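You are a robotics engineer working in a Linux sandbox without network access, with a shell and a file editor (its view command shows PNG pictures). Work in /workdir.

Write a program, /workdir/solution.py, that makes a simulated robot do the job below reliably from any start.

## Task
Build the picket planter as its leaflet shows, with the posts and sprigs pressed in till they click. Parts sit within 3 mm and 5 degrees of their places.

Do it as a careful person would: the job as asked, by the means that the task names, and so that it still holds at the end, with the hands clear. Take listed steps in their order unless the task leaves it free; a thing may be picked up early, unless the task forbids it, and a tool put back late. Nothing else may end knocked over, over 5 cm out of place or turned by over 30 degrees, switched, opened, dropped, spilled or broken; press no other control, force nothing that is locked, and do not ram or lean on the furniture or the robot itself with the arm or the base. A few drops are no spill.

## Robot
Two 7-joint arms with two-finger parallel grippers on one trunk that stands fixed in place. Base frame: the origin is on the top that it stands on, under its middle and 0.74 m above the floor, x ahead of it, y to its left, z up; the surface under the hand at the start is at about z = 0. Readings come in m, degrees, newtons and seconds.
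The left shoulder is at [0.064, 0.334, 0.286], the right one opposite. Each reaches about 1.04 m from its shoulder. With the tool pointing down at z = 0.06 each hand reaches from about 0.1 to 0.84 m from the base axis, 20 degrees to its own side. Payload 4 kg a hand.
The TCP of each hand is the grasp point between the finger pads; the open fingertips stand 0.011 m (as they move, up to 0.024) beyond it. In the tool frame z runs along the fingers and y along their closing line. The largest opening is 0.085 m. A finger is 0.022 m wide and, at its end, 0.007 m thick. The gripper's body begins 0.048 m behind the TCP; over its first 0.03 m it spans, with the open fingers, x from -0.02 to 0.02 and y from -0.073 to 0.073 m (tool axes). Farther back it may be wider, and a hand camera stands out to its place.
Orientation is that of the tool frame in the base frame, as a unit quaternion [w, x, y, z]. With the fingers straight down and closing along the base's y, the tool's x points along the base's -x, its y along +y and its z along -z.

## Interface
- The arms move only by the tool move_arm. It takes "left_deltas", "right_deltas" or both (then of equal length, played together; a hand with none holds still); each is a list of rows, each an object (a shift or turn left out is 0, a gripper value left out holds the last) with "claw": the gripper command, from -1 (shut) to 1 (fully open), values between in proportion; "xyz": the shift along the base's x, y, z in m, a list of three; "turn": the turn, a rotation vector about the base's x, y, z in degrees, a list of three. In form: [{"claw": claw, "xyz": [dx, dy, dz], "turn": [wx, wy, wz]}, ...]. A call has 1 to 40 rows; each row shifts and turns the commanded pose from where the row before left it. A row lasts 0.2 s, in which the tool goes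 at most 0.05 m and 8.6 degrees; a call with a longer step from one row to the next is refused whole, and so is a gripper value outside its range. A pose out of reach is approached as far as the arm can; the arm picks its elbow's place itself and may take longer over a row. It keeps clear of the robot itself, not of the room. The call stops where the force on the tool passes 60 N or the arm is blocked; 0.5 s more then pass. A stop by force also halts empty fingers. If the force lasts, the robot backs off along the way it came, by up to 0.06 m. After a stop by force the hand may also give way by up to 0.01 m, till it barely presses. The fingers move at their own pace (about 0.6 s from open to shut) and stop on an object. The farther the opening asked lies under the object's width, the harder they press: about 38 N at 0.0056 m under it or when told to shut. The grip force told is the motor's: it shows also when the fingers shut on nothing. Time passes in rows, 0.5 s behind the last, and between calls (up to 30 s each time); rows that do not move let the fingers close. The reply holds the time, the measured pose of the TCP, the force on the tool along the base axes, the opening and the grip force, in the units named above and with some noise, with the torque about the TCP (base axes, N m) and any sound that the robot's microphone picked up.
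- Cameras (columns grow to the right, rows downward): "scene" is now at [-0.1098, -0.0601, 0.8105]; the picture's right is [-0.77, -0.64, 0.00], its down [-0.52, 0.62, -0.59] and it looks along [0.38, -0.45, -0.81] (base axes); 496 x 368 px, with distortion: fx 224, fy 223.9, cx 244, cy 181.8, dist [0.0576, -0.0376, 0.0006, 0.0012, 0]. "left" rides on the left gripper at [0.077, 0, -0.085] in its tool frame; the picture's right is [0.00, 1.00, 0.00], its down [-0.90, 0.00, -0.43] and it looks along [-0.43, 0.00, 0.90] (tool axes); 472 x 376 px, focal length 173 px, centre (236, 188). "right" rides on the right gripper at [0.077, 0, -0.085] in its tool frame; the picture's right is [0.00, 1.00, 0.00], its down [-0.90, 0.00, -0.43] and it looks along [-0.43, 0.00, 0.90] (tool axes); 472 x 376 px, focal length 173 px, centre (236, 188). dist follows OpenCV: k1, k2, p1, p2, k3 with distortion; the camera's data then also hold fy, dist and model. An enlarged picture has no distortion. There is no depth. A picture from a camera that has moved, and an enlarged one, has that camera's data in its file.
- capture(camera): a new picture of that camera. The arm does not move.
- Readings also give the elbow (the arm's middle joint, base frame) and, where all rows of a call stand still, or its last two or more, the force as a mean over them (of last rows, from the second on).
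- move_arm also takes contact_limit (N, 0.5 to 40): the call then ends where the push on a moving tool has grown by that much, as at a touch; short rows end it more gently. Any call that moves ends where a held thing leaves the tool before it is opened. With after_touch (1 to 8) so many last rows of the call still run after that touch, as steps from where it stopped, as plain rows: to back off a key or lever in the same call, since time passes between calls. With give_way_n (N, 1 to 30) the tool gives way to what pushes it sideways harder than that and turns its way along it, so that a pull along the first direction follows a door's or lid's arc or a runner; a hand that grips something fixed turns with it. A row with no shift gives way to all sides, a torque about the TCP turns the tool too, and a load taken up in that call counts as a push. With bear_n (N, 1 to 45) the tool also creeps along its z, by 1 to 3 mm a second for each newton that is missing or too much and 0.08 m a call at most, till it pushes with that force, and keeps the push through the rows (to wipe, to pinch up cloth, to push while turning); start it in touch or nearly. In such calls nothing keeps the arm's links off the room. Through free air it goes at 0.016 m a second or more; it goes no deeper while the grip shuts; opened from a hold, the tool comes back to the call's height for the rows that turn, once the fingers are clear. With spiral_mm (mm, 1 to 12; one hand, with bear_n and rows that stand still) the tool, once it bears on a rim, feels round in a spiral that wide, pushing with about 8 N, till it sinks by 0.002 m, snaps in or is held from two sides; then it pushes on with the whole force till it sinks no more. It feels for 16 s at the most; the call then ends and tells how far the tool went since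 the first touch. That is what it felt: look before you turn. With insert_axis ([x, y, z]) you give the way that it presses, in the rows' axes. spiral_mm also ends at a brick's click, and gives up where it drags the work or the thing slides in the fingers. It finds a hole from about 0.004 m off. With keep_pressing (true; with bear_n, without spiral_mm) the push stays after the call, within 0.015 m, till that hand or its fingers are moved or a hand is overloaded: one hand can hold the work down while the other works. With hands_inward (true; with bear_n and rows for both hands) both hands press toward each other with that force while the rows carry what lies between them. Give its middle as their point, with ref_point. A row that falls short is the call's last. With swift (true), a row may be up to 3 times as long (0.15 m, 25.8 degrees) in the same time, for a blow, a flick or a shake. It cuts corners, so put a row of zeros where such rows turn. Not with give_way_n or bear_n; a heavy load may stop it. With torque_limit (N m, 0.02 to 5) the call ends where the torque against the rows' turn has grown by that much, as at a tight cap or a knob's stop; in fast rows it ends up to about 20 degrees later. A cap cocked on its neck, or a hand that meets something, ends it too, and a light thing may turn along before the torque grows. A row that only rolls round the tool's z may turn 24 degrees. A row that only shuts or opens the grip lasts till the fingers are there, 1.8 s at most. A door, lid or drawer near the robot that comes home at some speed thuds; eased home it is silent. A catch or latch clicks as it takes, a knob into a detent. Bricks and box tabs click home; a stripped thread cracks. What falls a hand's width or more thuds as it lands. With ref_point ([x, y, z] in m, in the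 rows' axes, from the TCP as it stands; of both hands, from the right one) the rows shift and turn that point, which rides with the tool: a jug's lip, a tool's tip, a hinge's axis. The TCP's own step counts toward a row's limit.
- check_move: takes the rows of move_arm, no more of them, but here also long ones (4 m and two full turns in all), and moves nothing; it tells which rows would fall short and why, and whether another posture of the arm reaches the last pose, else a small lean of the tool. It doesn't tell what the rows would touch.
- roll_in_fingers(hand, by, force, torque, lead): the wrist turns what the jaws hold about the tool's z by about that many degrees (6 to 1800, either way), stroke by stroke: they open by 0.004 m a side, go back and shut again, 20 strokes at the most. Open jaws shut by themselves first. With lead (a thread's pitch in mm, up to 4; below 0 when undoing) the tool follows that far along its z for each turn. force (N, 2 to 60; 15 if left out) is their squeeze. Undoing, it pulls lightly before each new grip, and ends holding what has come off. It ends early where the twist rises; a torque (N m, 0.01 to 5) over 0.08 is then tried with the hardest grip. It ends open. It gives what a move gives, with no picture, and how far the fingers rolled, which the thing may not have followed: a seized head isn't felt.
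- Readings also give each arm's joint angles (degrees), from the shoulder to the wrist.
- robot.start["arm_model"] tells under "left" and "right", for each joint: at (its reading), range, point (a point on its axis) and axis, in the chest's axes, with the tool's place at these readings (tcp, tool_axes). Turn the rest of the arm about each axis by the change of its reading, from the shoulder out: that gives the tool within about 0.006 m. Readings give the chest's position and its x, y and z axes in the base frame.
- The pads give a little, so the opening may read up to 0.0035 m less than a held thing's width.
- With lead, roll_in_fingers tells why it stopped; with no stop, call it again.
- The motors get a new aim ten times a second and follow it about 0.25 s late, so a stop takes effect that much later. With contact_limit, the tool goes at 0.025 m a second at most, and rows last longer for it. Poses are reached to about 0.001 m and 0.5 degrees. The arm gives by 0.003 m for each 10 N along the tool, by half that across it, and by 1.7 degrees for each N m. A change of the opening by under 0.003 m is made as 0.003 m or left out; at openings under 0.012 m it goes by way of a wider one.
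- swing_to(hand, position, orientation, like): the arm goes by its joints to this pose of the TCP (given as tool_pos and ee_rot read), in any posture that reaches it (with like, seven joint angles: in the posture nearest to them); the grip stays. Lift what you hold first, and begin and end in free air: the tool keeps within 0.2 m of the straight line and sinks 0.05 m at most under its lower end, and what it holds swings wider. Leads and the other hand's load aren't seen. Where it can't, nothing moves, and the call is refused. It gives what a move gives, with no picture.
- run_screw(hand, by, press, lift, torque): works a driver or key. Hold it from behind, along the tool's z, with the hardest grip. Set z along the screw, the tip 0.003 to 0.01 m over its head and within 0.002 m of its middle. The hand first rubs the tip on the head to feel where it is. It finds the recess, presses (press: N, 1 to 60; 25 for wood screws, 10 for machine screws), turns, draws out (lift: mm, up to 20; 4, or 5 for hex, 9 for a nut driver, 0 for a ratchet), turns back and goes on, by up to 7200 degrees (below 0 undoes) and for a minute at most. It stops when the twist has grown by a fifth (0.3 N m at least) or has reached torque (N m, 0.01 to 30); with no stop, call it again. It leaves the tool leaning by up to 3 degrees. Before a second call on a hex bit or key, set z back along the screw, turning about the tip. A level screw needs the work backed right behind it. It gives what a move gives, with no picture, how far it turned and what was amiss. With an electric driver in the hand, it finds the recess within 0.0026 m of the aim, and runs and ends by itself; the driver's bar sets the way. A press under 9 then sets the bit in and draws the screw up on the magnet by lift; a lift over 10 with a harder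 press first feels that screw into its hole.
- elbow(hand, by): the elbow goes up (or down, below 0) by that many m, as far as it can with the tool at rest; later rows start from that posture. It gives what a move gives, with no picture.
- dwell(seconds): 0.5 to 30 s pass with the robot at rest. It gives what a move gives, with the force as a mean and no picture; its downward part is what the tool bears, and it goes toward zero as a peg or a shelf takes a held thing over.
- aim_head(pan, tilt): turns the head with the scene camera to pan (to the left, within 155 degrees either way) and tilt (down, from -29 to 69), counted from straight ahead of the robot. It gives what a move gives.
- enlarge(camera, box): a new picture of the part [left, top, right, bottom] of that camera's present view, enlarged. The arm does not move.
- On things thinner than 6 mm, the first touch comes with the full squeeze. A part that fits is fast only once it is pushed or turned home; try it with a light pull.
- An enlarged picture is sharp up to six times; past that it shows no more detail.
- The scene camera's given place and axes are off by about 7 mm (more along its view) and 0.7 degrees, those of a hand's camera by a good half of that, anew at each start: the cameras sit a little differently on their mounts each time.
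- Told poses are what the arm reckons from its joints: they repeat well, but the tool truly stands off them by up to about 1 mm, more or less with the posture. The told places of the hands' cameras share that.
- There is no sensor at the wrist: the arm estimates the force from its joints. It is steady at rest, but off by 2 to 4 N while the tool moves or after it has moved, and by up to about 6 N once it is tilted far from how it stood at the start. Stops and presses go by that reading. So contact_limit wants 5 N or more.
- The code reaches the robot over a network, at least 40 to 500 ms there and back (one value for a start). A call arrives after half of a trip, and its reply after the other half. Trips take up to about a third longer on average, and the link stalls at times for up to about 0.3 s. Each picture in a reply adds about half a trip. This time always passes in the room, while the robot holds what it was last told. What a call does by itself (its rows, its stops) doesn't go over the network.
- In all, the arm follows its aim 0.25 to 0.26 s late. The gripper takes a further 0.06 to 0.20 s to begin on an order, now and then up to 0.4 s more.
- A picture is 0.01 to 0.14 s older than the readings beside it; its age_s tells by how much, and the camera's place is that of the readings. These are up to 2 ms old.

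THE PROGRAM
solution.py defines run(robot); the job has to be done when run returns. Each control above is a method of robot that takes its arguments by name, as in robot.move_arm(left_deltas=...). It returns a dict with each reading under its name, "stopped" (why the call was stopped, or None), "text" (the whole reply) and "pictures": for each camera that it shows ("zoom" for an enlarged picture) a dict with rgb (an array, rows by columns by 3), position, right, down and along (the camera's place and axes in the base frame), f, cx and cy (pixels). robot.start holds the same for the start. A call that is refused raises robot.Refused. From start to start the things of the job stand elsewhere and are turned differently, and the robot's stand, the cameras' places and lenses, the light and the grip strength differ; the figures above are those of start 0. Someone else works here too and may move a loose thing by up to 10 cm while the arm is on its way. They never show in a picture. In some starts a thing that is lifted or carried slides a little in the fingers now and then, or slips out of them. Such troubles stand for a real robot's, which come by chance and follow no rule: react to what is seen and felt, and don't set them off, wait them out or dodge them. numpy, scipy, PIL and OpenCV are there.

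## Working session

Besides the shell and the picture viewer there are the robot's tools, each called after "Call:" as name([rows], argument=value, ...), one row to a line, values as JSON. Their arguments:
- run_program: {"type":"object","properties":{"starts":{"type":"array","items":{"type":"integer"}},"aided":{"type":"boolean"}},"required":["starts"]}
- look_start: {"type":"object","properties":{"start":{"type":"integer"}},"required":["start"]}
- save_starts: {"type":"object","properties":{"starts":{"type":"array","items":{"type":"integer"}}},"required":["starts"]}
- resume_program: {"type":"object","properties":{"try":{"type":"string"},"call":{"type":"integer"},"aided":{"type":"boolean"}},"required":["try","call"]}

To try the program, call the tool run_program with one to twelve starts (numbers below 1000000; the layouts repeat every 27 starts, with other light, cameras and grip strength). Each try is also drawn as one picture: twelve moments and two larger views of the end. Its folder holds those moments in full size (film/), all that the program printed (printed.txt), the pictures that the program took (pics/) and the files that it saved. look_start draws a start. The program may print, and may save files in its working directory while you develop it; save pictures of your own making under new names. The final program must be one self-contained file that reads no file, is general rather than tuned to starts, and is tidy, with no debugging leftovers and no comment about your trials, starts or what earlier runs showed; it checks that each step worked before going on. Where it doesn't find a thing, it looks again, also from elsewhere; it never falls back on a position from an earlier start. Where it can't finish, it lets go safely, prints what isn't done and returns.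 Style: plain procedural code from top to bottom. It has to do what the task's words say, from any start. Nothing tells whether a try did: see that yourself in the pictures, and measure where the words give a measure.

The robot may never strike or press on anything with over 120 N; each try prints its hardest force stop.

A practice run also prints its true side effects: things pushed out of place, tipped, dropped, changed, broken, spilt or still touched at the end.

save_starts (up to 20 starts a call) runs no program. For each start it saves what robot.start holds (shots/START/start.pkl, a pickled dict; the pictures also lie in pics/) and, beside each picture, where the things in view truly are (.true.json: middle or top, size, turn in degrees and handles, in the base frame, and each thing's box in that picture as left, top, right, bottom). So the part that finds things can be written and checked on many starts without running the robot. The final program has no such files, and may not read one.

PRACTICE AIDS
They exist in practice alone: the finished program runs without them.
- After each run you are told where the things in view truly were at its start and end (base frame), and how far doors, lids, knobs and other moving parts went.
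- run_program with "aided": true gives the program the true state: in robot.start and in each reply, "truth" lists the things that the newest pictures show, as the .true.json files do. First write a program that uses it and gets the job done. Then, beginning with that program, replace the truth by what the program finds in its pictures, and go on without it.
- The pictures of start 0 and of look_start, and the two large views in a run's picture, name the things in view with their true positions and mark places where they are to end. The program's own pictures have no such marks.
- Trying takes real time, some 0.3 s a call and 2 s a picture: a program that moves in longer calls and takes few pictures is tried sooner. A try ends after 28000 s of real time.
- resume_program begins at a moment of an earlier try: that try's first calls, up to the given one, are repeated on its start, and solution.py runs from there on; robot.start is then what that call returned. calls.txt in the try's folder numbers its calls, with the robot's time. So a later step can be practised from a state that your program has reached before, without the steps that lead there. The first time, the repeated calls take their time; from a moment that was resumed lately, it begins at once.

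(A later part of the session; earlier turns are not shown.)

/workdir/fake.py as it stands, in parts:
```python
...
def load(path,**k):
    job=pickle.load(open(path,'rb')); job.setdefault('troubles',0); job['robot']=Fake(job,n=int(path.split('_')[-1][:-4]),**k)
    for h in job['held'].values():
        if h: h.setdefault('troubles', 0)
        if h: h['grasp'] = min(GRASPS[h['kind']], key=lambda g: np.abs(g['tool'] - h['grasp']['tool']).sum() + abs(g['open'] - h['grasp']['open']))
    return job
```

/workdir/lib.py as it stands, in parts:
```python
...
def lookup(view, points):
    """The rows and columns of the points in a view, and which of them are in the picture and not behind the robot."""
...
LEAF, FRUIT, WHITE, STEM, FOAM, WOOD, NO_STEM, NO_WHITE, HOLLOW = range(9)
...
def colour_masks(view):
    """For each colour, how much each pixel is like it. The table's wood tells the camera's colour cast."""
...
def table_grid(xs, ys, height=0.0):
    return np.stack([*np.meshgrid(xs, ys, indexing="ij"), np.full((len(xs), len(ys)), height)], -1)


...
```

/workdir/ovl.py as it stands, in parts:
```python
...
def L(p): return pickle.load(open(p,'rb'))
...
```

```bash
cd /workdir && cat parts/72_take.py parts/74_set.py parts/80_main.py
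```

```text
# ---------------------------------------------------------------- picking up, passing over and laying down

def refit(job, part, views, reach=10):
    """Fits a loose part to new views near where it was; gives the share of its edges that fit."""
    kind, frame = part["kind"], part["frame"]
    for view in views:
        view["hiders"] = placed_pieces(job["base"], planter_shape(job)["pieces"])
    if kind not in SPRIG_LEAVES:
        tip = 1.5 if "slot" in part else 4
        frame, share = fit_shape(MODELS[kind]["shape"], frame, views, (reach, reach, tip, tip, tip, reach * 0.6),
                                 pose(carry(frame, MODELS[kind]["middle"])))
    elif is_upright(part):
        frame, share = fit_sprig(views, kind, frame, (6, 6, 4, 3, 3))
    else:
        frame, share = fit_lying(views, kind, frame, reach)
    if share > GOOD_FIT:
        part["frame"] = frame
    return share


def study(job, hand, part):
    """Looks closely at a part that lies, a little from its side; by this hand's camera if it can. Gives the view."""
    kind, middle = part["kind"], carry(part["frame"], MODELS[part["kind"]]["middle"])
    points, side = extent(kind, part["frame"]), axes_along(Z, part["frame"][:3, 2])[:, 1]
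    side = side * np.sign(side @ ((0.3, job["edge"] + 0.6, 0) - middle))
    for camera in (hand, OTHER[hand]):
        park(job, OTHER[camera])
        choices = outlooks(job, camera, points, 0.22, toward=[Z + 0.55 * side], screens=obstacles(job, part)[1:])
        if choices:
            break
    swing(job, camera, choices)
    view = close_up(job, camera, points, 0.04)
    if refit(job, part, [view], 14) < GOOD_FIT:
        raise Trouble(f"the {kind} is not where it was")
    return view


def reach_in(job, hand, tool):
    """Brings the open fingers round a part, gently."""
    travel(job, hand, backed(tool, 0.035))
    glide(job, hand, tool, 0.003, contact_limit=7)
    if np.linalg.norm(tool_pose(job, hand)[:3, 3] - tool[:3, 3]) > 0.004:
        glide(job, hand, backed(tool, 0.07))
        raise Trouble("the fingers met something on their way to the part")


def take_hold(job, hand, kind, frame, grasp):
    set_fingers(job, hand, 0)
    if not 0.5 * grasp["width"] < opening(job, hand) < grasp["width"] + 0.005:
        set_fingers(job, hand, grasp["open"])
        glide(job, hand, backed(job["aim"][hand], 0.07))
        raise Trouble(f"the fingers did not shut on the {kind}")
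    grip = inverse(tool_pose(job, hand)) @ frame
    job["held"][hand] = {"kind": kind, "grasp": grasp, "grip": shifted(grip, -carry(grip, grasp["pinch"]) * Y),
                         "troubles": 0}


def let_go(job, hand, back=0.07):
    """Opens the fingers a little and draws them back along their length."""
    held, job["held"][hand] = job["held"][hand], None
    set_fingers(job, hand, held["grasp"]["open"] - 0.003)
    glide(job, hand, backed(job["aim"][hand], back), 0.015)


def line_up(job, option, views):
    """Brings the open hand before the part and looks at it again; gives the tool pose at which to grasp it."""
    hand, part = option["hand"], option["part"]
    park(job, OTHER[hand])
    set_fingers(job, hand, option["grasp"]["open"])
    go_to(job, hand, option["way"], obstacles(job, part, option["give"]) + other_arm(job, hand))
    views.append(close_up(job, hand, extent(part["kind"], part["frame"]), 0.035))
    share = refit(job, part, views, 8 if len(views) > 1 else 10)
    if share < GOOD_FIT or fit_share(part["kind"], part["frame"], views[-1]) < 0.75 * GOOD_FIT:
        raise Trouble(f"the {part['kind']} is not where it was")
    return following(part["kind"], option["frame"], part["frame"]) @ option["tool"]


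def pick_up(job, option):
    part = option["part"]
    views = [] if is_upright(part) else [study(job, option["hand"], part)]
    for _ in range(3):
        if views:
            option = best_pick(job, part, option["ends"], (option["give"], option["give"] + 0.003)) or option
        hand, grasp = option["hand"], option["grasp"]
        job["failed"].append(option["tool"])
        tool = line_up(job, option, views)
        job["failed"].pop()
        solids = obstacles(job, part, option["give"] + 0.002)
        if gaps(place_balls(tool, hand_balls(grasp["open"])), solids).min() > -0.0015:
            break
    job["failed"].append(tool)
    reach_in(job, hand, tool)
    take_hold(job, hand, part["kind"], part["frame"], grasp)
    job["loose"] = [other for other in job["loose"] if other is not part]
    travel(job, hand, shifted(tool, 0.02 * Z), 0.005)
    travel(job, hand, shifted(tool, lift_for(part) * Z))
    check_hold(job, hand)
    job["failed"].pop()


def pass_over(job, giver, grasp):
    """The other hand takes the held part over, with this grasp."""
    taker, kind = OTHER[giver], job["held"][giver]["kind"]
    joints, planned, tool = plan_pass(job, giver, grasp)
    park(job, taker)
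    swing(job, giver, [joints])
    before = held_frame(job, giver)
    tool = following(kind, planned, before) @ tool
    set_fingers(job, taker, grasp["open"])
    go_to(job, taker, [backed(tool, 0.08), tool])
    if not measure_grip(job, giver, [close_up(job, hand, extent(kind, before), 0.03) for hand in HANDS]):
        seek_in_fingers(job, giver)
        raise Trouble(f"the {kind} is not as it was in the fingers")
    frame = held_frame(job, giver)
    reach_in(job, taker, following(kind, before, frame) @ tool)
    take_hold(job, taker, kind, frame, grasp)
    let_go(job, giver)
    check_hold(job, taker)


def lay_down(job, hand):
    """Lays the held part on a free spot of the table."""
    kind, option = job["held"][hand]["kind"], rest_option(job, hand)
    if option is None:
        raise Trouble(f"there is no free spot for the {kind}")
    park(job, OTHER[hand])
    go_to(job, hand, option["way"])
    if not glide(job, hand, shifted(option["tool"], 0.02 * Z), 0.005, contact_limit=7)["stopped"]:
        glide(job, hand, shifted(option["tool"], -0.003 * Z), 0.002, contact_limit=6)
    job["loose"].append({"kind": kind, "frame": held_frame(job, hand)})
    let_go(job, hand)


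# ---------------------------------------------------------------- setting parts in

ENTRY = {"post": POST_PEG, "panel": 0.084, **dict.fromkeys(SPRIG_LEAVES, SPRIG_PEG)}


def aim_points(job, hand, place):
    hole = carry(job["base"], PLACES[place][1][:3, 3] * [0.6, 0.6, 0] + 0.04 * Z)
    return np.vstack([extent(PLACES[place][0], held_frame(job, hand)), patch(hole, 0.07)])


def align(job, views, planter, place, hiders):
    """Corrects each view's camera by how it sees the planter round this place."""
    base = job["base"]
    for view in views:
        seen, _ = fit_shape(planter, base, [view], (2.5, 2.5, 2.5, 0.15, 0.15, 0.3),
                            base @ pose(PLACES[place][1][:3, 3] + 0.04 * Z), hiders, 150)
        view.update(frame=base @ inverse(seen) @ view["frame"], hiders=placed_pieces(base, planter["pieces"]))


def sight_part(job, hand, place, wary=False):
    """Sees the held part together with the planter, with both hands' cameras; tells whether the part was made out."""
    views = [close_up(job, camera, aim_points(job, hand, place)) for camera in (hand, OTHER[hand])]
    planter = planter_shape(job)
    hiders = placed_pieces(held_frame(job, hand), MODELS[PLACES[place][0]]["shape"]["pieces"])
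    base, share = fit_shape(planter, job["base"], views, (5, 5, 1, 0.2, 0.2, 2), hiders=hiders, tries=500)
    if share < GOOD_FIT:
        raise Trouble("the planter is not where it was")
    job["base"] = levelled(base)
    align(job, views, planter, place, hiders)
    return measure_grip(job, hand, views, wary)


def home_pose(job, hand, place):
    """The tool pose at which the held part is home."""
    kind, frame = PLACES[place]
    return following(kind, held_frame(job, hand), job["base"] @ frame) @ tool_pose(job, hand)


def press(job, hand):
    """Pushes straight down, ever harder, till the part clicks or slides in the fingers, or the push is at its limit."""
    along = tool_pose(job, hand)[:3, 2]
    idle, height = force(job, hand)[2], tool_pose(job, hand)[2, 3]
    for _ in range(14):
        if job["clicked"] or force(job, hand)[2] - idle > 44 or tool_pose(job, hand)[2, 3] < height - 0.006:
            break
        if glide(job, hand, shifted(job["aim"][hand], -0.0008 * (Z + along * along[2])), 0.001)["stopped"]:
            break
    glide(job, hand, tool_pose(job, hand))


def hover(job, hand, place):
    """Brings the held part over its place, with the other hand looking on."""
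    held = job["held"][hand]
    kind, screens = held["kind"], [solid for part in built_parts(job) for solid in part_solids(part)]
    for _ in range(3):
        option = place_option(job, hand, place, held["grasp"], obstacles(job), held["grip"])
        if option is None:
            break
        park(job, OTHER[hand])
        go_to(job, hand, option["way"])
        lowered = settle(job["arms"][hand], [joint_angles(job, hand)], option["tool"])[0][0]
        at_entry = extent(kind, shifted(option["tool"], (ENTRY[kind] + 0.009) * Z) @ held["grip"])
        watch(job, hand, np.vstack([extent(kind, held_frame(job, hand)), at_entry, at_entry]),
              arm_solids(job["arms"][hand], lowered, carried_balls(job, hand)), screens)
        if not sight_part(job, hand, place):
            seek_in_fingers(job, hand)
            raise Trouble(f"the {kind} is not as it was in the fingers")
        if np.all(np.abs(pose_error(home_pose(job, hand, place), option["tool"])) < in_steps((9, 9, 9, 5, 5, 5))):
            return
    raise Trouble(f"the {kind} can't be set in as it is held")


def feel_for_hole(job, hand):
    """Lets a post that bears on the rim of its hole feel its way in."""
    command(job, "move_arm", **{hand + "_deltas": [{"xyz": [0, 0, 0]}] * 2}, bear_n=14, spiral_mm=3,
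            insert_axis=[0, 0, -1])
    job["aim"][hand] = tool_pose(job, hand)


def lower_in(job, hand, place):
    """Lowers the part into its place; where it lands on a rim, lifts it, looks again and tries a little aside."""
    kind, home = PLACES[place][0], home_pose(job, hand, place)
    entry = ENTRY[kind] * Z
    travel(job, hand, shifted(home, max(hover_shift(job, place)[2], ENTRY[kind] + 0.015) * Z), 0.015)
    for misses in range(3 if kind in SPRIG_LEAVES else 6):
        travel(job, hand, shifted(home, entry + 0.009 * Z), 0.005, contact_limit=8)
        sight_part(job, hand, place, wary=True)
        home = home_pose(job, hand, place)
        aside = 0.0013 * (misses > 1) * turn(Z, 90 * misses) @ X
        for height in (0.0055, 0.002):
            creep(job, hand, shifted(home, aside + entry + height * Z))
        if kind == "panel":
            glide(job, hand, shifted(home, aside + 0.008 * Z), 0.003, contact_limit=9)
        if kind != "panel" or tool_pose(job, hand)[2, 3] < home[2, 3] + 0.01:
            glide(job, hand, shifted(home, aside - 0.004 * Z), 0.0015, contact_limit=8)
        if kind == "post" and not job["clicked"] and tool_pose(job, hand)[2, 3] > home[2, 3] + 0.005:
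            feel_for_hole(job, hand)
        if job["clicked"] or tool_pose(job, hand)[2, 3] < home[2, 3] + 0.005:
            return
        rise = home[2, 3] + ENTRY[kind] + 0.013 - job["aim"][hand][2, 3]
        glide(job, hand, shifted(job["aim"][hand], rise * Z), 0.01)
    raise Trouble(f"the {kind} did not go in")


def press_from_above(job, place):
    """Presses a part home with the tips of the shut fingers."""
    option = press_option(job, place)
    if option is None:
        return
    hand = option["hand"]
    park(job, OTHER[hand])
    set_fingers(job, hand, 0)
    go_to(job, hand, option["way"])
    glide(job, hand, option["way"][-1], 0.002, contact_limit=7)
    if PLACES[place][0] != "panel":
        press(job, hand)
    glide(job, hand, option["way"][0], 0.015)


def is_seated(job, place, proud=0.002):
    """Whether the hands' cameras see the part at its place, or no higher above it than `proud`."""
    kind, frame = PLACES[place]
    home, shape = job["base"] @ frame, MODELS[kind]["shape"]
    views = [close_up(job, camera, extent(kind, home), 0.03) for camera in HANDS]
    align(job, views, planter_shape(but_for(job, place)), place, placed_pieces(home, shape["pieces"]))
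    seen, share = fit_part(views, kind, home, (2, 2, 8, 1.5, 4, 1.5), home)
    amiss = np.abs(extent(kind, seen) - extent(kind, home))
    return share > GOOD_FIT and amiss[:, 2].mean() < proud and amiss.max() < proud + 0.004


def set_in(job, hand, place):
    """Puts the held part in. A post or sprig is home once it has clicked, a panel once it is seen to be down."""
    kind = PLACES[place][0]
    hover(job, hand, place)
    job["clicked"] = False
    lower_in(job, hand, place)
    if kind != "panel":
        press(job, hand)
        if not job["clicked"] and not is_seated(job, place, 0.007):
            glide(job, hand, shifted(job["aim"][hand], 0.06 * Z), 0.01)
            raise Trouble(f"the {kind} is not in its hole")
    job["built"].append(place)
    let_go(job, hand, 0.06)
    for _ in range(2):
        if is_seated(job, place) if kind == "panel" else job["clicked"]:
            return
        press_from_above(job, place)
    if not job["clicked"] and not is_seated(job, place):
        job["built"].remove(place)
        raise Trouble(f"the {kind} is not home")


# ---------------------------------------------------------------- the job

def open_places(job):
    """The places still to be filled in the leaflet's present step."""
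    left = [place for place in range(len(PLACES)) if place not in job["built"]]
    return [place for place in left if PLACES[place][0] == PLACES[left[0]][0]]


def next_step(job):
    """Does one thing: picks a part up, passes it to the other hand, sets it in, or lays it down.

    Each trouble puts another place first, and counts against the present hold."""
    hand, places = holding_hand(job), np.roll(open_places(job), -job["troubles"]).tolist()
    if hand is None:
        pick_up(job, choose_pick(job, places[0]))
        return
    held = job["held"][hand]
    for place in places if held["kind"] == PLACES[places[0]][0] and held["troubles"] < TRIES_PER_HOLD else []:
        ends = [end for end in place_options(job, place) if end["hand"] != hand or end["grasp"] is not held["grasp"]]
        direct = held["grasp"]["final"] and place_option(job, hand, place, held["grasp"], obstacles(job), held["grip"])
        if direct:
            ends.append(dict(direct, cost=direct["cost"] + 0.7 * held["troubles"]))
        route = best_route(held["kind"], [{"hand": hand, "grasp": held["grasp"], "cost": 0}], ends)
        if route:
            passes = route[2]
            if passes:
                pass_over(job, hand, passes[0]["grasp"])
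            else:
                set_in(job, hand, place)
            return
    lay_down(job, hand)


def draw_back(job, hand):
    """Gets a hand from among the things into free air: straight up if it holds a part, else along its fingers."""
    tool = job["aim"][hand] = tool_pose(job, hand)
    balls = place_balls(tool, carried_balls(job, hand))
    if job["held"][hand]:
        if gaps(balls, obstacles(job)).min() < 0.04:
            glide(job, hand, shifted(tool, 0.1 * Z), 0.005, contact_limit=15)
    elif gaps(balls, obstacles(job) + other_arm(job, hand)).min() < 0.005:
        glide(job, hand, backed(tool, 0.06), 0.005, contact_limit=15)


def free_hands(job):
    """Sees whether a held part is still there, and gets both hands into free air, an empty one first."""
    for hand in HANDS:
        if job["held"][hand] and has_lost(job, hand):
            job["held"][hand] = None
    for hand in sorted(HANDS, key=lambda hand: hand == holding_hand(job)):
        draw_back(job, hand)


def recover(job):
    """After trouble: frees the hands and looks where everything is now."""
    free_hands(job)
    survey_again(job)


def attempt(job, step, *arguments):
    """Runs a step and tells whether it worked. If not, prints why and counts that, also against the present hold."""
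    try:
        step(job, *arguments)
    except (Trouble, ValueError, job["robot"].Refused) as trouble:
        print(f"Trouble: {trouble}.")
        for counter in filter(None, (job, *job["held"].values())):
            counter["troubles"] += 1
        return False
    return True


def build(job):
    """Goes on step by step till the planter is built, or till too much has failed since the last part went in."""
    steps, went_well = 0, True
    while open_places(job) and job["troubles"] < 10 and steps < 40:
        count = len(job["built"])
        went_well = (went_well or attempt(job, recover)) and attempt(job, next_step)
        steps += 1
        if len(job["built"]) > count:
            job["troubles"] = steps = 0


def leave_off(job):
    """Lays down what a hand still holds, and takes both hands well away."""
    for _ in range(3):
        attempt(job, free_hands)
        if holding_hand(job):
            attempt(job, lay_down, holding_hand(job))
        if not holding_hand(job) and all([attempt(job, park, hand) for hand in HANDS]):
            return


def run(robot):
    job = new_job(robot)
    if any(attempt(job, first_survey, slant) for slant in (0, 0, 20, 30, 10)):
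        build(job)
    if job["edge"] is not None:
        leave_off(job)
    left = [kind for place, (kind, _) in enumerate(PLACES) if place not in job["built"]]
    print("Not done, still to be set in: " + ", ".join(left) if left else "The planter is built.")
```

```bash
cd /workdir && cat t_clut.py; cat exp/dev.py; cat exp/e40.py; cat build.sh; cat fake.py; cat ovl.py
```

```text
from ovl import *
from fake import load
import glob
job=load('runs/035_start40/job_656.pkl')
views=[L('runs/035_start40/v%d.pkl'%n) for n in (641,643,645,647,649,651,654,656)]
print(job['border'],job['edge'],job['leaflet'][:3,3], job['far'])
ims=[cv2.resize(draw(v),(472,376)) for v in views]
cv2.imwrite('tmp/a.png',np.vstack([np.hstack(ims[:4]),np.hstack(ims[4:])]))
for v in views: print(v['camera'],v['frame'][:3,3],v['frame'][:3,2])


# ======== development harness
import pickle, time, os, sys, traceback
np.set_printoptions(precision=4, suppress=True, linewidth=200)
class Spy:
    def __init__(s, robot, calls=0):
        s.r = robot; s.calls = calls; s.start = robot.start; s.Refused = robot.Refused; s.truth = robot.start.get('truth', []); s.spent = {}; s.t = 0
    def __getattr__(s, k):
        f = getattr(s.r, k)
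        def g(**a):
            s.calls += 1; t = time.time()
            if k == 'swing_to':
                rd = JOB['job']['readings']; entry = dict(n=s.calls, hand=a['hand'], start=np.array(rd[a['hand'] + '_joint angles']), like=np.array(a['like']), other=np.array(rd[OTHER[a['hand']] + '_joint angles']), end=None); SWINGS.append(entry)
            try: r = f(**a)
            except s.Refused as e:
                print('   #%d %s REFUSED %s' % (s.calls, k, e), *([entry['start'].round(0), entry['like'].round(0)] if k == 'swing_to' else [])); raise
            finally: s.spent[k] = s.spent.get(k, 0) + time.time() - t
            if k == 'swing_to':
                entry.update(end=np.array(r[a['hand'] + '_joint angles']), stopped=r.get('stopped'), dt=r['time'] - s.t, text=r['text'][:300])
                if np.abs(entry['end'] - entry['like']).max() > 12: print('   #%d OFF' % s.calls, a['hand'], entry['start'].round(0), entry['like'].round(0), entry['end'].round(0))
            s.last = r; s.t = r.get('time', s.t)
            if r.get('pictures') and 'truth' in r: s.truth = r['truth']
            snd = r.get('heard')
            if r.get('stopped') or snd: print('   #%d %s t=%.0f stopped=%s %s' % (s.calls, k, s.t, (r.get('stopped') or '-').replace('the force on the tool changed by as much as was asked', 'touch').split('; the commanded')[0], snd or ''))
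            return r
        return g
def snapshot(job, tag=''):
    name = 'job_%d.pkl' % job['robot'].calls
    pickle.dump({k: v for k, v in job.items() if k != 'robot'}, open(name, 'wb'))
def restore(robot, path):
    job = pickle.load(open(path, 'rb')); job.setdefault('troubles', 0); job['robot'] = Spy(robot, int(path.split('_')[-1][:-4])); JOB['job'] = job
    for h in job['held'].values():
        if h: h.setdefault('troubles', 0)
        if h: h['grasp'] = min(GRASPS[h['kind']], key=lambda g: np.abs(g['tool'] - h['grasp']['tool']).sum() + abs(g['open'] - h['grasp']['open']))
    return job
def state(job, h):
    r = job['readings']; return '%s %s op %.4f gf %.0f F %s M %s' % (h, r[h+'_tool_pos'], r[h+'_opening'], r[h+'_grasp_force'], r[h+'_contact_force'], r[h+'_moment'])
def keep(view, name):
    pickle.dump(dict({k: v for k, v in view.items() if k not in ('colours', 'slopes', 'edge_distance')}, truth=JOB['job']['robot'].truth), open(name + '.pkl', 'wb'))
def fr(F):
    if F is None: return 'None'
    return '%s %s' % ((F[:3, 3] * 1000).round(1), Rotation.from_matrix(F[:3, :3]).as_euler('ZYX', degrees=True).round(1))
JOB = {}; SWINGS = []
CENTRE = {'tall': .0985, 'short': .0795, 'blossom': .0825, 'post': .0525, 'panel': .049, 'base': 0.026}
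def truth_of(kind, F):
    c = carry(F, [0, 0, CENTRE[kind]])
    T = [t for t in JOB['job']['robot'].truth if kind in t['name']]
    if not T: return ''
    t = min(T, key=lambda t: np.linalg.norm(c - t['centre']))
    return 'err %s tilt %s/%.0f' % ((1000 * (c - t['centre'])).round(1), t['tilt'], angle_between(F[:3, 2], Z))
def lean_of(g): return int(round(np.degrees(np.arctan2(-g['tool'][0,2],-g['tool'][2,2]))))
def opt(o): return '%s%s%d/%d' % (o['hand'][0].upper(), o['grasp']['zone'][0], lean_of(o['grasp']), 1000 * o['grasp']['open'])
def trace():
    g = globals(); T0 = time.time()
    def now(): r = JOB['job']['robot']; return '#%d t=%.0f real=%.0f' % (r.calls, r.t, time.time() - T0)
    def wrap(name, after=None, before=None):
        f = g[name]
        def w(*a, **k):
            if before: before(*a, **k)
            t = time.time(); r = f(*a, **k); JOB.setdefault('spent', {}); JOB['spent'][name] = JOB['spent'].get(name, 0) + time.time() - t
            if after: after(r, *a, **k)
            return r
        g[name] = w
    nj = g['new_job']
    def new(robot):
        JOB['job'] = nj(Spy(robot)); return JOB['job']
    g['new_job'] = new
    wrap('close_up', lambda v, job, *a, **k: keep(v, 'v%d' % job['robot'].calls))
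    wrap('refit', lambda r, job, part, views, *a, **k: print('  refit #%d' % JOB['job']['robot'].calls, part['kind'], fr(part['frame']), '%.2f' % r, truth_of(part['kind'], part['frame'])))
    wrap('fit_shape', lambda r, *a, **k: JOB.update(share=r[1]))
    wrap('fit_part', lambda r, *a, **k: JOB.update(share=r[1]))
    wrap('fit_share', lambda r, *a, **k: print('  one view %.2f' % r))
    mg = g['measure_grip']; wrap('creep', lambda r, job, hand, T: print('   creep', ((tool_pose(job, hand) - T)[:3, 3] * 1000).round(1), rotation_between(T[:3, :3], tool_pose(job, hand)[:3, :3]).round(2)))
    def measure(job, hand, views, *a):
        g0 = job['held'][hand]['grip']; r = mg(job, hand, views, *a); h = job['held'][hand]
        print('  grip #%d' % job['robot'].calls, fr(following(h['kind'], np.eye(4), inverse(g0) @ h['grip'])), '%s share %.2f op %.4f' % (r, JOB['shares'].pop() if JOB.get('shares') else 0, opening(job, hand)), truth_of(h['kind'], held_frame(job, hand)))
        return r
    g['measure_grip'] = measure
    def sighted(ok, job, hand, place, *a, **k):
        r = home_pose(job, hand, place); print('  aim', fr(job['base']), 'to go', ((r - tool_pose(job, hand))[:3, 3] * 1000).round(1), rotation_between(tool_pose(job, hand)[:3, :3], r[:3, :3]).round(1))
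    wrap('sight_part', sighted)
    wrap('fit_held', lambda r, job, h, v, slack: JOB.update(shares=[max([r[1]] + (JOB.get('shares', []) if slack > 1 else []))]))
    wrap('next_step', before=lambda job: snapshot(job))
    wrap('pick_up', before=lambda job, o: print('PICK', now(), o['part']['kind'], opt(o), 'cost %.1f give %.3f' % (o['cost'], o['give']), fr(o['frame'])))
    wrap('pass_over', before=lambda job, h, gr: print('PASS', now(), opt({'hand': OTHER[h], 'grasp': gr})))
    wrap('set_in', before=lambda job, h, p: print('SET', now(), p, opt(dict(job['held'][h], hand=h))))
    wrap('feel_for_hole', lambda r, job, h: print('  spiral', job['robot'].last['text'].split('since the first touch')[-1][:30]))
    wrap('is_seated', lambda r, job, p, *a: print('  seated', r, '%.2f' % JOB['share'], truth_of(PLACES[p][0], job['base'] @ PLACES[p][1])))
    ls = g['least_squares']
    def lsq(*a, **k):
        r = ls(*a, **k); print('  calib', len(r.fun), 'max res %.1f' % np.abs(r.fun).max()); return r
    g['least_squares'] = lsq
    wrap('seek_in_fingers', before=lambda job, h: print('  SEEK'))
    wrap('lay_down', before=lambda job, h: print('LAY', now(), h))
    wrap('press_from_above', before=lambda job, p: print('PRESS', now(), p))
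    wrap('recover', before=lambda job: (snapshot(job), print('RECOVER', now(), state(job, 'left'), state(job, 'right'))))
    def stock(r, job, *a):
        print('STOCK', now(), 'base', fr(job['base']), 'rack', fr(job['rack']), 'holder', fr(job['holder']), 'edge %.3f' % job['edge'], 'missing', missing_kinds(job))
        for p in job['loose']:
            if 'slot' not in p: print('     ', p['kind'], fr(p['frame']))
    wrap('take_stock', stock); wrap('first_survey', stock)
    for name in ('find_way', 'outlooks', 'choose_pick', 'plan_pass', 'place_options', 'make_view', 'rate_postures', 'find_edges', 'climb'): wrap(name)
def summary():
    pickle.dump(SWINGS, open('swings.pkl', 'wb'))
    job = JOB['job']; r = job['robot']
    print('TIMES robot', {k: round(v) for k, v in r.spent.items()}, 'own', {k: round(v) for k, v in JOB['spent'].items()})
    if r.truth:
        try:
            look_at(job, 'right', patch(carry(job['base'], 0.08 * Z), 0.13), 0.36, slant=20); park(job, 'right')
            print('TRUE base', truth_of('base', job['base']), [truth_of(p['kind'], p['frame']) for p in built_parts(job)])
        except Trouble as e: print(e)
    print('END built', len(job['built']), 'calls', r.calls, 't %.0f' % r.t)
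_run = run
def run(robot):
    trace()
    try: _run(robot)
    finally: snapshot(JOB['job']); summary()
def fresh(robot, path):
    job = restore(robot, path); job['robot'].calls = 0
    job['readings'] = {k: v for k, v in robot.start.items() if k.startswith(HANDS)}; job['aim'] = {h: tool_pose(job, h) for h in HANDS}
    return job
def which(robot):
    import glob
    for p in glob.glob('/workdir/shots/*/start.pkl'):
        s = pickle.load(open(p, 'rb'))
        if np.allclose(s['pictures']['scene']['along'], robot.start['pictures']['scene']['along'], atol=0.004) and np.allclose(s['right_tool_pos'], robot.start['right_tool_pos'], atol=0.002): return int(p.split('/')[-2])

def run(robot):
    trace()
    job = restore(robot, '/workdir/runs/034_start40/job_632.pkl')
    h = holding_hand(job); print(state(job, h), job['held'][h]['grasp']['open'])
    for c in HANDS: close_up(job, c, extent('short', held_frame(job, h)), 0.03)
    print(truth_of('short', held_frame(job, h)), fr(job['held'][h]['grip']))
    so = globals()['swing_once']
    def w(job, hand, q):
        try: so(job, hand, q)
        finally: print('   swung', job['robot'].calls, state(job, h))
    globals()['swing_once'] = w
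    print(attempt(job, next_step))
    globals()['swing_once'] = so
    snapshot(job)
    overview(job, NEXT_DOOR); overview(job, NEXT_DOOR, 30)
    snapshot(job)
#!/bin/bash
# usage: build.sh [experiment file]
cd /workdir
cat parts/*.py > lib.py
if [ -n "$1" ]; then cat lib.py "$@" > solution.py; else cp lib.py solution.py; fi
python3 -m py_compile solution.py
from lib import *
import lib,pickle
class Fake:
    class Refused(Exception): pass
    def __init__(s,job,refuse=(),n=0,say=True): s.job=job; s.n=n; s.refuse=refuse; s.say=say
    def out(s,hand,q):
        T=forward(s.job['arms'][hand],q[None])[0][0]; x,y,z,w=Rotation.from_matrix(T[:3,:3]).as_quat()
        return {hand+'_tool_pos':T[:3,3],hand+'_ee_rot':[w,x,y,z],hand+'_joint angles':q,'stopped':None}
    def swing_to(s,hand,position,orientation,like):
        s.n+=1; job=s.job; q=np.array(like); arm=job['arms'][hand]; line=np.linspace(joint_angles(job,hand),q,20)
        if s.say: print(s.n,hand,q.round(0),'elbow',forward(arm,q[None])[1][0,3].round(3),'min gap %.3f'%arm_gaps(arm,line,carried_balls(job,hand),obstacles(job)+other_arm(job,hand)).min(), 'REFUSED'*(s.n in s.refuse))
        if s.n in s.refuse: raise s.Refused()
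        return s.out(hand,q)
    def enlarge(s,**k): raise SystemExit
def load(path,**k):
    job=pickle.load(open(path,'rb')); job.setdefault('troubles',0); job['robot']=Fake(job,n=int(path.split('_')[-1][:-4]),**k)
    for h in job['held'].values():
        if h: h.setdefault('troubles', 0)
        if h: h['grasp'] = min(GRASPS[h['kind']], key=lambda g: np.abs(g['tool'] - h['grasp']['tool']).sum() + abs(g['open'] - h['grasp']['open']))
    return job
from lib import *
import pickle
from sheet import sheet
np.set_printoptions(precision=3,suppress=True,linewidth=200)
def L(p): return pickle.load(open(p,'rb'))
def draw(v,items=(),scale=1):
    im=(255*(v['rgb'][:,:,::-1]/255.)**0.8).astype('u1').copy()
    im=cv2.resize(im,None,fx=scale,fy=scale,interpolation=cv2.INTER_CUBIC)
    for shape,F,col in items:
        e=visible_edges(shape,F,v,spacing=3)
        for p in project(v,carry(F,e[:,:3])): cv2.circle(im,tuple(int(x) for x in (p+.5)*scale),0 if scale<1.5 else 1,col,-1)
    return im
def tool_of(job,v): return v['told']@inverse(CAMERA_MOUNT)
```

```bash
cd /workdir && cat parts/20_clear.py parts/40_cam.py
```

```text
# ---------------------------------------------------------------- keeping clear
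# A solid is (frame, half sizes, radius): a box with rounded edges. The robot is a set of balls (x, y, z, radius).

ELBOW_RADIUS = 0.085
LINK_BALLS = [(1, 3, share, 0.06) for share in (0.22, 0.38, 0.54, 0.7, 0.85)] + [(3, 5, 0, ELBOW_RADIUS)] \
    + [(3, 5, share, 0.054) for share in (0.2, 0.4, 0.6, 0.8)] + [(3, 5, 1, 0.062)]
UPPER_ARM = 5
WRIST_BALLS = np.array([[0, 0, -0.255, 0.052], [0, 0, -0.21, 0.044], [0, 0, -0.17, 0.043], [0, 0, -0.135, 0.043],
                        [0, 0, -0.1, 0.043], [0.055, 0.025, -0.153, 0.028], [0.055, -0.025, -0.153, 0.028],
                        [0.077, 0, -0.098, 0.024], [-0.04, 0, -0.103, 0.032]])
JOINT_LEVERS = np.array([0.7, 0.8, 0.45, 0.6, 0.3, 0.4, 0.1])
FULL_OPENING = 0.085


def box(frame, half, radius=0.0):
    return frame, np.array(half, float), radius


def slab(low, high):
    return box(pose(np.add(low, high) / 2), np.subtract(high, low) / 2)


def rod(start, end, radius):
    span = np.subtract(end, start)
    return box(pose(np.add(start, end) / 2, axes_along(span + 1e-9, X)), (0, 0, np.linalg.norm(span) / 2), radius)


def placed_solids(frame, solids):
    return [(frame @ own, half, radius) for own, half, radius in solids]


def gaps(balls, solids, horizon=0.05):
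    """Distance from each ball to the nearest solid, up to the horizon; below zero where they overlap."""
    flat = balls.reshape(-1, 4)
    nearest = np.full(len(flat), horizon)
    if len(solids) and len(flat):
        frames, halves, radii = (np.array(values) for values in zip(*solids))
        reach = np.linalg.norm(halves, axis=1) + radii + horizon
        i, k = np.nonzero(cdist(flat[:, :3], frames[:, :3, 3]) < reach + flat[:, 3:])
        beyond = np.abs(np.einsum("ni,nij->nj", flat[i, :3] - frames[k, :3, 3], frames[k, :3, :3])) - halves[k]
        outside = np.maximum(beyond, 0)
        inside = np.minimum(np.maximum(np.maximum(beyond[:, 0], beyond[:, 1]), beyond[:, 2]), 0)
        np.minimum.at(nearest, i, np.sqrt(np.einsum("ni,ni->n", outside, outside)) + inside - radii[k] - flat[i, 3])
    return nearest.reshape(balls.shape[:-1])


def ball_row(start, end, radius, count):
    return np.column_stack([np.linspace(start, end, count), np.full(count, radius)])


def fingertip(opening):
    """How far the fingertips stand beyond the TCP."""
    return 0.0245 - 0.0135 * (opening / FULL_OPENING) ** 2.3


def finger_balls(opening):
    """The fingers and their linkage, in the tool frame."""
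    half, tip = opening / 2, fingertip(opening)
    balls = [(x, half + 0.0035, tip - 0.0035, 0.0036) for x in (-0.0076, 0, 0.0076)]
    balls += [(x, half + 0.0065, tip - z, 0.0068) for x in (-0.0046, 0.0046) for z in (0.012, 0.02, 0.028, 0.036)]
    pivot, palm = np.array([half + 0.008, tip - 0.043]), np.array([0.013, -0.075])
    balls += [(x, *(pivot + share * (palm - pivot)), 0.008) for x in (-0.011, 0, 0.011) for share in (0, 0.2, 0.4)]
    joint, knuckle = np.array([half + 0.026, tip - 0.051]), np.array([0.056 + 0.2 * half, -0.066 - 0.5 * half])
    balls += [(x, *(joint + share * (knuckle - joint)), 0.009) for x in (-0.006, 0.006) for share in (0, 0.33, 0.67, 1)]
    balls += [(0, 0.015, -0.068, 0.023)]
    return np.vstack([balls, np.multiply(balls, [1, -1, 1, 1])])


def hand_balls(width):
    return np.vstack([WRIST_BALLS, finger_balls(width)])


def rough_finger_balls(opening):
    half = opening / 2
    return np.array([(0, side * y, z, r) for side in (-1, 1) for y, z, r in
                     ((half + 0.004, 0.006, 0.02), (half + 0.016, -0.025, 0.026), (0.042, -0.065, 0.032))])


def place_balls(frames, balls):
    """Balls given in a frame, for one frame or a stack of them."""
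    places = balls[:, :3] @ np.swapaxes(frames[..., :3, :3], -1, -2) + frames[..., None, :3, 3]
    return np.concatenate([places, np.broadcast_to(balls[:, 3:], places.shape[:-1] + (1,))], -1)


def arm_balls(arm, joints, tool_balls):
    tool, points, _ = forward(arm, joints)
    links = np.stack([np.column_stack([points[:, a] + share * (points[:, b] - points[:, a]), np.full(len(tool), r)])
                      for a, b, share, r in LINK_BALLS], 1)
    return np.concatenate([links, place_balls(tool, np.vstack([WRIST_BALLS, tool_balls]))], 1)


def column(arm):
    x, y, z = arm["points"][0, 0], arm["points"][0, 1], arm["points"][1, 2]
    return [rod((x, y, 0), (x, y, z - 0.07), 0.05), rod((x, y, z - 0.03), (x, y, z), 0.068)]


def arm_gaps(arm, joints, tool_balls, solids):
    """For each posture, the arm's least distance to the solids and to itself."""
    balls = arm_balls(arm, joints, tool_balls)
    upper, hand = balls[:, :UPPER_ARM - 1], balls[:, len(LINK_BALLS):]
    apart = np.linalg.norm(upper[:, :, None, :3] - hand[:, None, :, :3], axis=-1)
    own = apart - upper[:, :, None, 3] - hand[:, None, :, 3]
    return np.min([gaps(balls, solids).min(1), gaps(balls[:, UPPER_ARM:], column(arm)).min(1), own.min((1, 2))], 0)


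def arm_solids(arm, joints, tool_balls):
    """An arm at rest, as an obstacle."""
    balls = arm_balls(arm, np.array([joints]), tool_balls)[0]
    links = [rod(balls[0, :3], balls[UPPER_ARM, :3], 0.06),
             rod(balls[UPPER_ARM, :3], balls[len(LINK_BALLS) - 1, :3], 0.054)]
    rest = np.vstack([balls[UPPER_ARM], balls[len(LINK_BALLS) - 1:]])
    return column(arm) + links + [box(pose(b[:3]), (0, 0, 0), b[3]) for b in rest]


def joint_line(start, end, spacing=0.025):
    count = int(np.radians(np.abs(end - start)) @ JOINT_LEVERS / spacing) + 2
    return np.linspace(start, end, count)


def find_way(arm, start, goal, tool_balls, solids, rng, wanted):
    """Postures that lead from start to goal in clear, straight joint moves; None if no way is found."""
    ends = np.array([start, goal])
    end_gaps = np.minimum(arm_gaps(arm, ends, tool_balls, solids) - 0.003, wanted)
    lowest_elbow = min(0.5, elbow_heights(arm, ends).min() - 0.03)

    def passable(joints):
        away = np.radians(np.abs(joints[:, None] - ends)) @ JOINT_LEVERS
        least = np.minimum(end_gaps + 0.06 * away, wanted).min(1)
        return (arm_gaps(arm, joints, tool_balls, solids) >= least) & (elbow_heights(arm, joints) > lowest_elbow)

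    def free(a, b):
        line = joint_line(a, b)
        return passable(line[2::5]).all() and passable(line).all() if len(line) > 12 else passable(line).all()

    def reach_out(tree, target):
        nodes = np.array([node for node, _ in tree])
        near = int(np.argmin(np.abs(nodes - target) @ JOINT_LEVERS))
        line = joint_line(nodes[near], target)[:70]
        blocked = np.flatnonzero(~passable(line))
        last = len(line) - 1 if len(blocked) == 0 else blocked[0] - 2
        if last < 1:
            return False
        tree.append((line[last], near))
        return np.allclose(line[last], target)

    def branch(tree):
        way, index = [], len(tree) - 1
        while index is not None:
            way.append(tree[index][0])
            index = tree[index][1]
        return way

    if free(start, goal):
        return [goal]
    trees = [[(start, None)], [(goal, None)]]
    for count in range(700):
        grown, other = trees[count % 2], trees[1 - count % 2]
        spread = 12 + 0.15 * count
        target = start + rng.uniform(0, 1, 7) * (goal - start) + rng.normal(0, spread, 7)
        size = len(grown)
        reach_out(grown, np.clip(target, arm["low"] + 8, arm["high"] - 8))
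        if len(grown) == size:
            continue
        while True:
            size = len(other)
            if reach_out(other, grown[-1][0]):
                return shorten(branch(trees[0])[::-1] + branch(trees[1])[1:], free, rng)[1:]
            if len(other) == size:
                break
    return None


def shorten(way, free, rng):
    for _ in range(12):
        if len(way) > 2:
            k = int(rng.integers(1, len(way) - 1))
            middle = (way[k - 1] + way[k + 1]) / 2
            if free(way[k - 1], way[k + 1]):
                del way[k]
            elif free(way[k - 1], (way[k] + middle) / 2) and free((way[k] + middle) / 2, way[k + 1]):
                way[k] = (way[k] + middle) / 2
    return way


def roomy_posture(arm, near, spread, tool_balls, solids, rng):
    """A posture with much room round it, about `spread` degrees from the given one."""
    joints = np.clip(near + rng.normal(0, spread, (40, 7)), arm["low"] + 12, arm["high"] - 12)
    return joints[(arm_gaps(arm, joints, tool_balls, solids) + 0.05 * elbow_heights(arm, joints)).argmax()]


def tool_line(start, end, spacing=0.02, degrees=5):
    """Tool poses on the straight way from start to end, without the start."""
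    shift, spin = end[:3, 3] - start[:3, 3], rotation_between(start[:3, :3], end[:3, :3])
    count = max(1, int(np.ceil(np.linalg.norm(shift) / spacing)), int(np.ceil(np.linalg.norm(spin) / degrees)))
    return [pose(start[:3, 3] + shift * k / count, turn(spin, k / count) @ start[:3, :3]) for k in range(1, count + 1)]


def rate_postures(arm, poses, solids, tool_balls=np.empty((0, 4))):
    """Postures at the first pose from which the tool can go straight through the others, best first.

    Gives the postures and their merits: 1 where there is ample room to joint limits and obstacles all the way."""
    joints = postures(arm, poses[0])
    first, merit = joints, np.ones(len(joints))
    for target in [poses[0]] + [p for a, b in zip(poses, poses[1:]) for p in tool_line(a, b, 0.045, 12)]:
        if len(joints) == 0:
            break
        before = joints
        joints, reached = settle(arm, joints, target, 3)
        bent = np.minimum((joints[:, 3] - 10) / 15, (arm["high"][3] - joints[:, 3] - 1) / 6)
        limits = np.minimum(joints - arm["low"], arm["high"] - joints)[:, [0, 1, 2, 4, 5, 6]].min(1)
        merit = np.min([merit, bent, (limits - 3) / 12, arm_gaps(arm, joints, tool_balls, solids) / 0.03], 0)
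        keep = reached & (merit > 0) & (np.abs(joints - before).max(1) < 30)
        first, joints, merit = first[keep], joints[keep], merit[keep]
    merit = merit - 0.6 * (0.71 - elbow_heights(arm, first))
    order = np.argsort(-merit)
    return first[order], merit[order]


# ---------------------------------------------------------------- cameras
# A view is a picture with its camera: "frame" (x right, y down, z along; in the base frame), f, cx, cy and rgb.

PICTURE = np.array([472, 376])
HAND_F = 172.7
CAMERA_MOUNT = pose((0.077, 0, -0.085), turn(Y, -25.5) @ np.column_stack([Y, -X, Z]))


def camera_frame(job, hand, tool):
    return tool @ CAMERA_MOUNT @ job["mount_error"][hand]


def make_view(job, camera, picture):
    rot = Rotation.from_matrix(np.column_stack([picture["right"], picture["down"], picture["along"]])).as_matrix()
    told = pose(picture["position"], rot)
    rgb, f, cx, cy = picture["rgb"], picture["f"], picture["cx"], picture["cy"]
    if "dist" in picture:
        lens, plain = (np.array([[f, 0, cx], [0, fy, cy], [0, 0, 1]]) for fy in (picture["fy"], f))
        rgb = cv2.undistort(rgb, lens, np.array(picture["dist"]), None, plain)
    view = {"camera": camera, "told": told, "frame": told @ job["mount_error"][camera],
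            "rgb": rgb, "f": f, "cx": cx, "cy": cy}
    view["free_range"] = free_range(view, robot_balls(job))
    return view


def robot_balls(job):
    """The whole robot, for what it hides."""
    balls = [ball_row((0, 0, 0.06), (-0.14, 0, 0.78), 0.026, 30),
             ball_row((-0.06, 0, 0.035), (0.065, 0, 0.035), 0.04, 6)]
    for hand, arm in job["arms"].items():
        foot = arm["points"][0] * [1, 1, 0]
        balls += [ball_row(foot, foot + arm["points"][1, 2] * Z, 0.05, 12),
                  arm_balls(arm, joint_angles(job, hand)[None], finger_balls(opening(job, hand)) + [0, 0, 0, 0.001])[0]]
    return np.vstack(balls)


def free_range(view, balls):
    """For every fourth pixel, how far the camera sees before one of the balls is in the way."""
    height, width = view["rgb"].shape[:2]
    rays = sight(view, np.dstack(np.meshgrid(np.arange(0, width, 4), np.arange(0, height, 4))) + 1.5)
    centres = balls[:, :3] - view["frame"][:3, 3]
    along = rays @ centres.T
    chord = balls[:, 3] ** 2 - (centres ** 2).sum(1) + along ** 2
    entry = along - np.sqrt(np.maximum(chord, 0))
    return np.where((chord > 0) & (entry > 0.012), entry, 9).min(-1).astype(np.float32)


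def project(view, points):
    local = (np.asarray(points) - view["frame"][:3, 3]) @ view["frame"][:3, :3]
    return view["f"] * local[..., :2] / np.maximum(local[..., 2:], 1e-3) + [view["cx"], view["cy"]]


def sight(view, pixels):
    """Unit directions from the camera through the pixels."""
    flat = (np.asarray(pixels, float) - [view["cx"], view["cy"]]) / view["f"]
    return unit(np.concatenate([flat, np.ones(flat.shape[:-1] + (1,))], -1) @ view["frame"][:3, :3].T)


def in_picture(view, pixels, border=3):
    rows, columns = np.divide(view["rgb"].shape[:2], 2)
    return (abs(pixels[..., 0] - columns) < columns - border - 1) & (abs(pixels[..., 1] - rows) < rows - border - 1)


def lookup(view, points):
    """The rows and columns of the points in a view, and which of them are in the picture and not behind the robot."""
    pixels = project(view, points)
    inside = in_picture(view, pixels, 1)
    columns, rows = np.moveaxis(np.where(inside[..., None], pixels + 0.5, 0).astype(int), -1, 0)
    away = points - view["frame"][:3, 3]
    in_front = np.einsum("...i,...i", away, away) < view["free_range"][rows // 4, columns // 4] ** 2
    return rows, columns, inside & in_front


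def enlarged(job, camera, low, high):
    bounds = [int(v) for v in (*np.floor(low), *np.ceil(high))]
    return make_view(job, camera, command(job, "enlarge", camera=camera, box=bounds)["pictures"]["zoom"])


def close_up(job, hand, points, border=0.012):
    """An enlarged picture from a hand's camera that holds these points."""
    wide = {"frame": camera_frame(job, hand, tool_pose(job, hand)),
            "f": HAND_F, "cx": PICTURE[0] / 2, "cy": PICTURE[1] / 2}
    pixels = np.clip(project(wide, points), 0, PICTURE)
    pad = HAND_F * border / np.linalg.norm(np.mean(points, 0) - wide["frame"][:3, 3])
    size = PICTURE * np.clip(((np.ptp(pixels, axis=0) + 2 * pad) / PICTURE).max(), 1 / 6, 0.99)
    low = np.clip((pixels.min(0) + pixels.max(0) - size) / 2, 0, PICTURE - size)
    return enlarged(job, hand, low, low + size)


def sample(image, pixels, outside=0):
    """Values of an image at (sub)pixel places."""
    flat = np.clip(np.asarray(pixels, np.float32).reshape(-1, 2), -9, 9999)
    grid = np.zeros((len(flat) // 1000 + 1, 1000, 2), np.float32)
    grid.reshape(-1, 2)[:len(flat)] = flat
    values = cv2.remap(image, grid, None, cv2.INTER_LINEAR, borderValue=(outside,) * 4)
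    return values.reshape(-1, *image.shape[2:])[:len(flat)].reshape(*np.shape(pixels)[:-1], *image.shape[2:])


def tints(rgb, blur=0.8):
    """Red over green, green over blue (both as logarithms) and brightness."""
    red, green, blue = np.moveaxis(np.log(cv2.GaussianBlur(rgb.astype(np.float32), (0, 0), blur) + 6), -1, 0)
    return red - green, green - blue, (red + green + blue) / 3


def aiming_tool(job, hand, eye, target, top, row=-16):
    """The tool pose that puts the hand's camera at eye, with the target that many degrees from the picture's middle."""
    camera = pose(eye, axes_along(target - eye, top) @ np.column_stack([Y, -X, Z]) @ turn(X, row))
    return camera @ inverse(camera_frame(job, hand, np.eye(4)))


def in_plain_sight(eye, points, solids):
    """Whether no solid lies between the eye and each of the points."""
    points = np.atleast_2d(points)
    path = eye + np.linspace(0.12, 0.93, 22)[:, None, None] * (points - eye)
    return gaps(np.concatenate([path, np.zeros(path.shape[:-1] + (1,))], -1), solids, 0.001).min(0) > 0


def outlooks(job, hand, points, distance, unlike=(), slant=0, toward=(), avoid=(), screens=()):
    """Postures from which the hand's camera sees the points, best first.

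    The view is wanted at about `slant` degrees from the vertical, or else from one of the directions `toward`,
    well apart from the views in `unlike`, past the solids in `screens`, and with the arm clear of those in `avoid`."""
    arm, target = job["arms"][hand], np.mean(points, 0)
    blinds = other_arm(job, hand) + column(arm) + POLE + list(screens)
    solids = obstacles(job) + other_arm(job, hand) + list(avoid)
    own_balls = np.vstack([WRIST_BALLS, carried_balls(job, hand)])
    choices = []
    slanted = [(tilt, a + tilt) for tilt in (13, 26, 39, 52, 65) for a in range(0, 360, 45 if tilt < 20 else 30)]
    for tilt, around in [(0, 0)] + slanted:
        way = turn(Z, around) @ turn(Y, tilt) @ Z
        if any(angle_between(way, view["frame"][:3, 3] - target) < 22 for view in unlike):
            continue
        amiss = min((angle_between(way, wish) for wish in toward), default=abs(tilt - slant))
        if amiss > 50:
            continue
        for stretch in (1, 1.25, 1.6):
            eye = target + stretch * distance * way
            hidden = 1 - in_plain_sight(eye, points, blinds).mean()
            for top in range(0, 360, 45):
                choices.append((amiss / 45 + 0.8 * (stretch - 1) + 4 * hidden, eye, turn(Z, top) @ X))
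    tools = np.array([aiming_tool(job, hand, eye, target, top) for _, eye, top in choices])
    costs = np.array([cost for cost, _, _ in choices]) + 2 * variety(job, len(choices))
    costs += turn_angles(tool_pose(job, hand), tools) / 600
    for view in unlike:
        if view["camera"] == hand:
            costs += 0.5 * np.maximum(0, tools[:, :3, 1] @ view["frame"][:3, 0]) ** 2
    clear = gaps(place_balls(tools, own_balls), solids + column(arm)).min(1) > 0.02
    found = []
    for k in np.flatnonzero(clear)[np.argsort(costs[clear])]:
        if len(found) >= 4 and costs[k] - 0.9 > sorted(cost for cost, _ in found)[0] or len(found) >= 25:
            break
        joints, merit = ranked_postures(job, hand, [tools[k]], solids)
        for q, worth in zip(joints[:2], merit):
            links = arm_solids(arm, q, np.empty((0, 4)))[2:4]
            hidden = 1 - in_plain_sight(choices[k][1], points, links).mean()
            found.append((costs[k] - worth + 4 * hidden + np.abs(q - joint_angles(job, hand)).sum() / 1500, q))
    return [q for _, q in sorted(found, key=lambda choice: choice[0])[:5]]


def look_at(job, hand, points, distance, **wishes):
    """Brings a hand's camera to where it sees the points, and takes an enlarged picture of them."""
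    swing(job, hand, outlooks(job, hand, points, distance, **wishes))
    return close_up(job, hand, points)


def patch(centre, radius, height=0.0):
    """Points that outline a round patch, for aiming a camera."""
    ring = [np.add(centre, radius * turn(Z, a) @ X) for a in range(0, 360, 45)]
    return np.array(ring + [np.add(centre, height * Z), np.subtract(centre, height * Z)])
```

```bash
cd /workdir && cat > t_clut.py <<'EOF'
from ovl import *
from fake import load
job=load('runs/035_start40/job_656.pkl')
views=[L('runs/035_start40/v%d.pkl'%n) for n in (641,643,645,647,649,651,654,656)]
print(job['border'],job['edge'],job['leaflet'][:3,3], job['far'])
xs,ys=np.arange(0.0,0.68,0.0025),job['border']+np.arange(-0.1,0.4,0.0025)
def rect(v,z):
    g=table_grid(xs,ys,z); r,c,seen=lookup(v,g)
    return (v['rgb'][r,c]*seen[...,None]).astype('u1')[::-1,::-1,::-1]
def bare(v,z):
    g=table_grid(xs,ys,z); r,c,seen=lookup(v,g)
    return (colour_masks(v)[WOOD,r,c]*seen)
rows=[np.hstack([rect(v,0.0) for v in views[:8]])]
rows.append(np.hstack([np.dstack([(255*bare(v,0)[::-1,::-1]).astype('u1')]*3) for v in views[:8]]))
cv2.imwrite('tmp/a.png',np.vstack(rows))
EOF
python3 t_clut.py
```

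```text
0.23369634385741334 -0.43299999999999994 [ 0.595 -0.022  0.   ] 0.734
```

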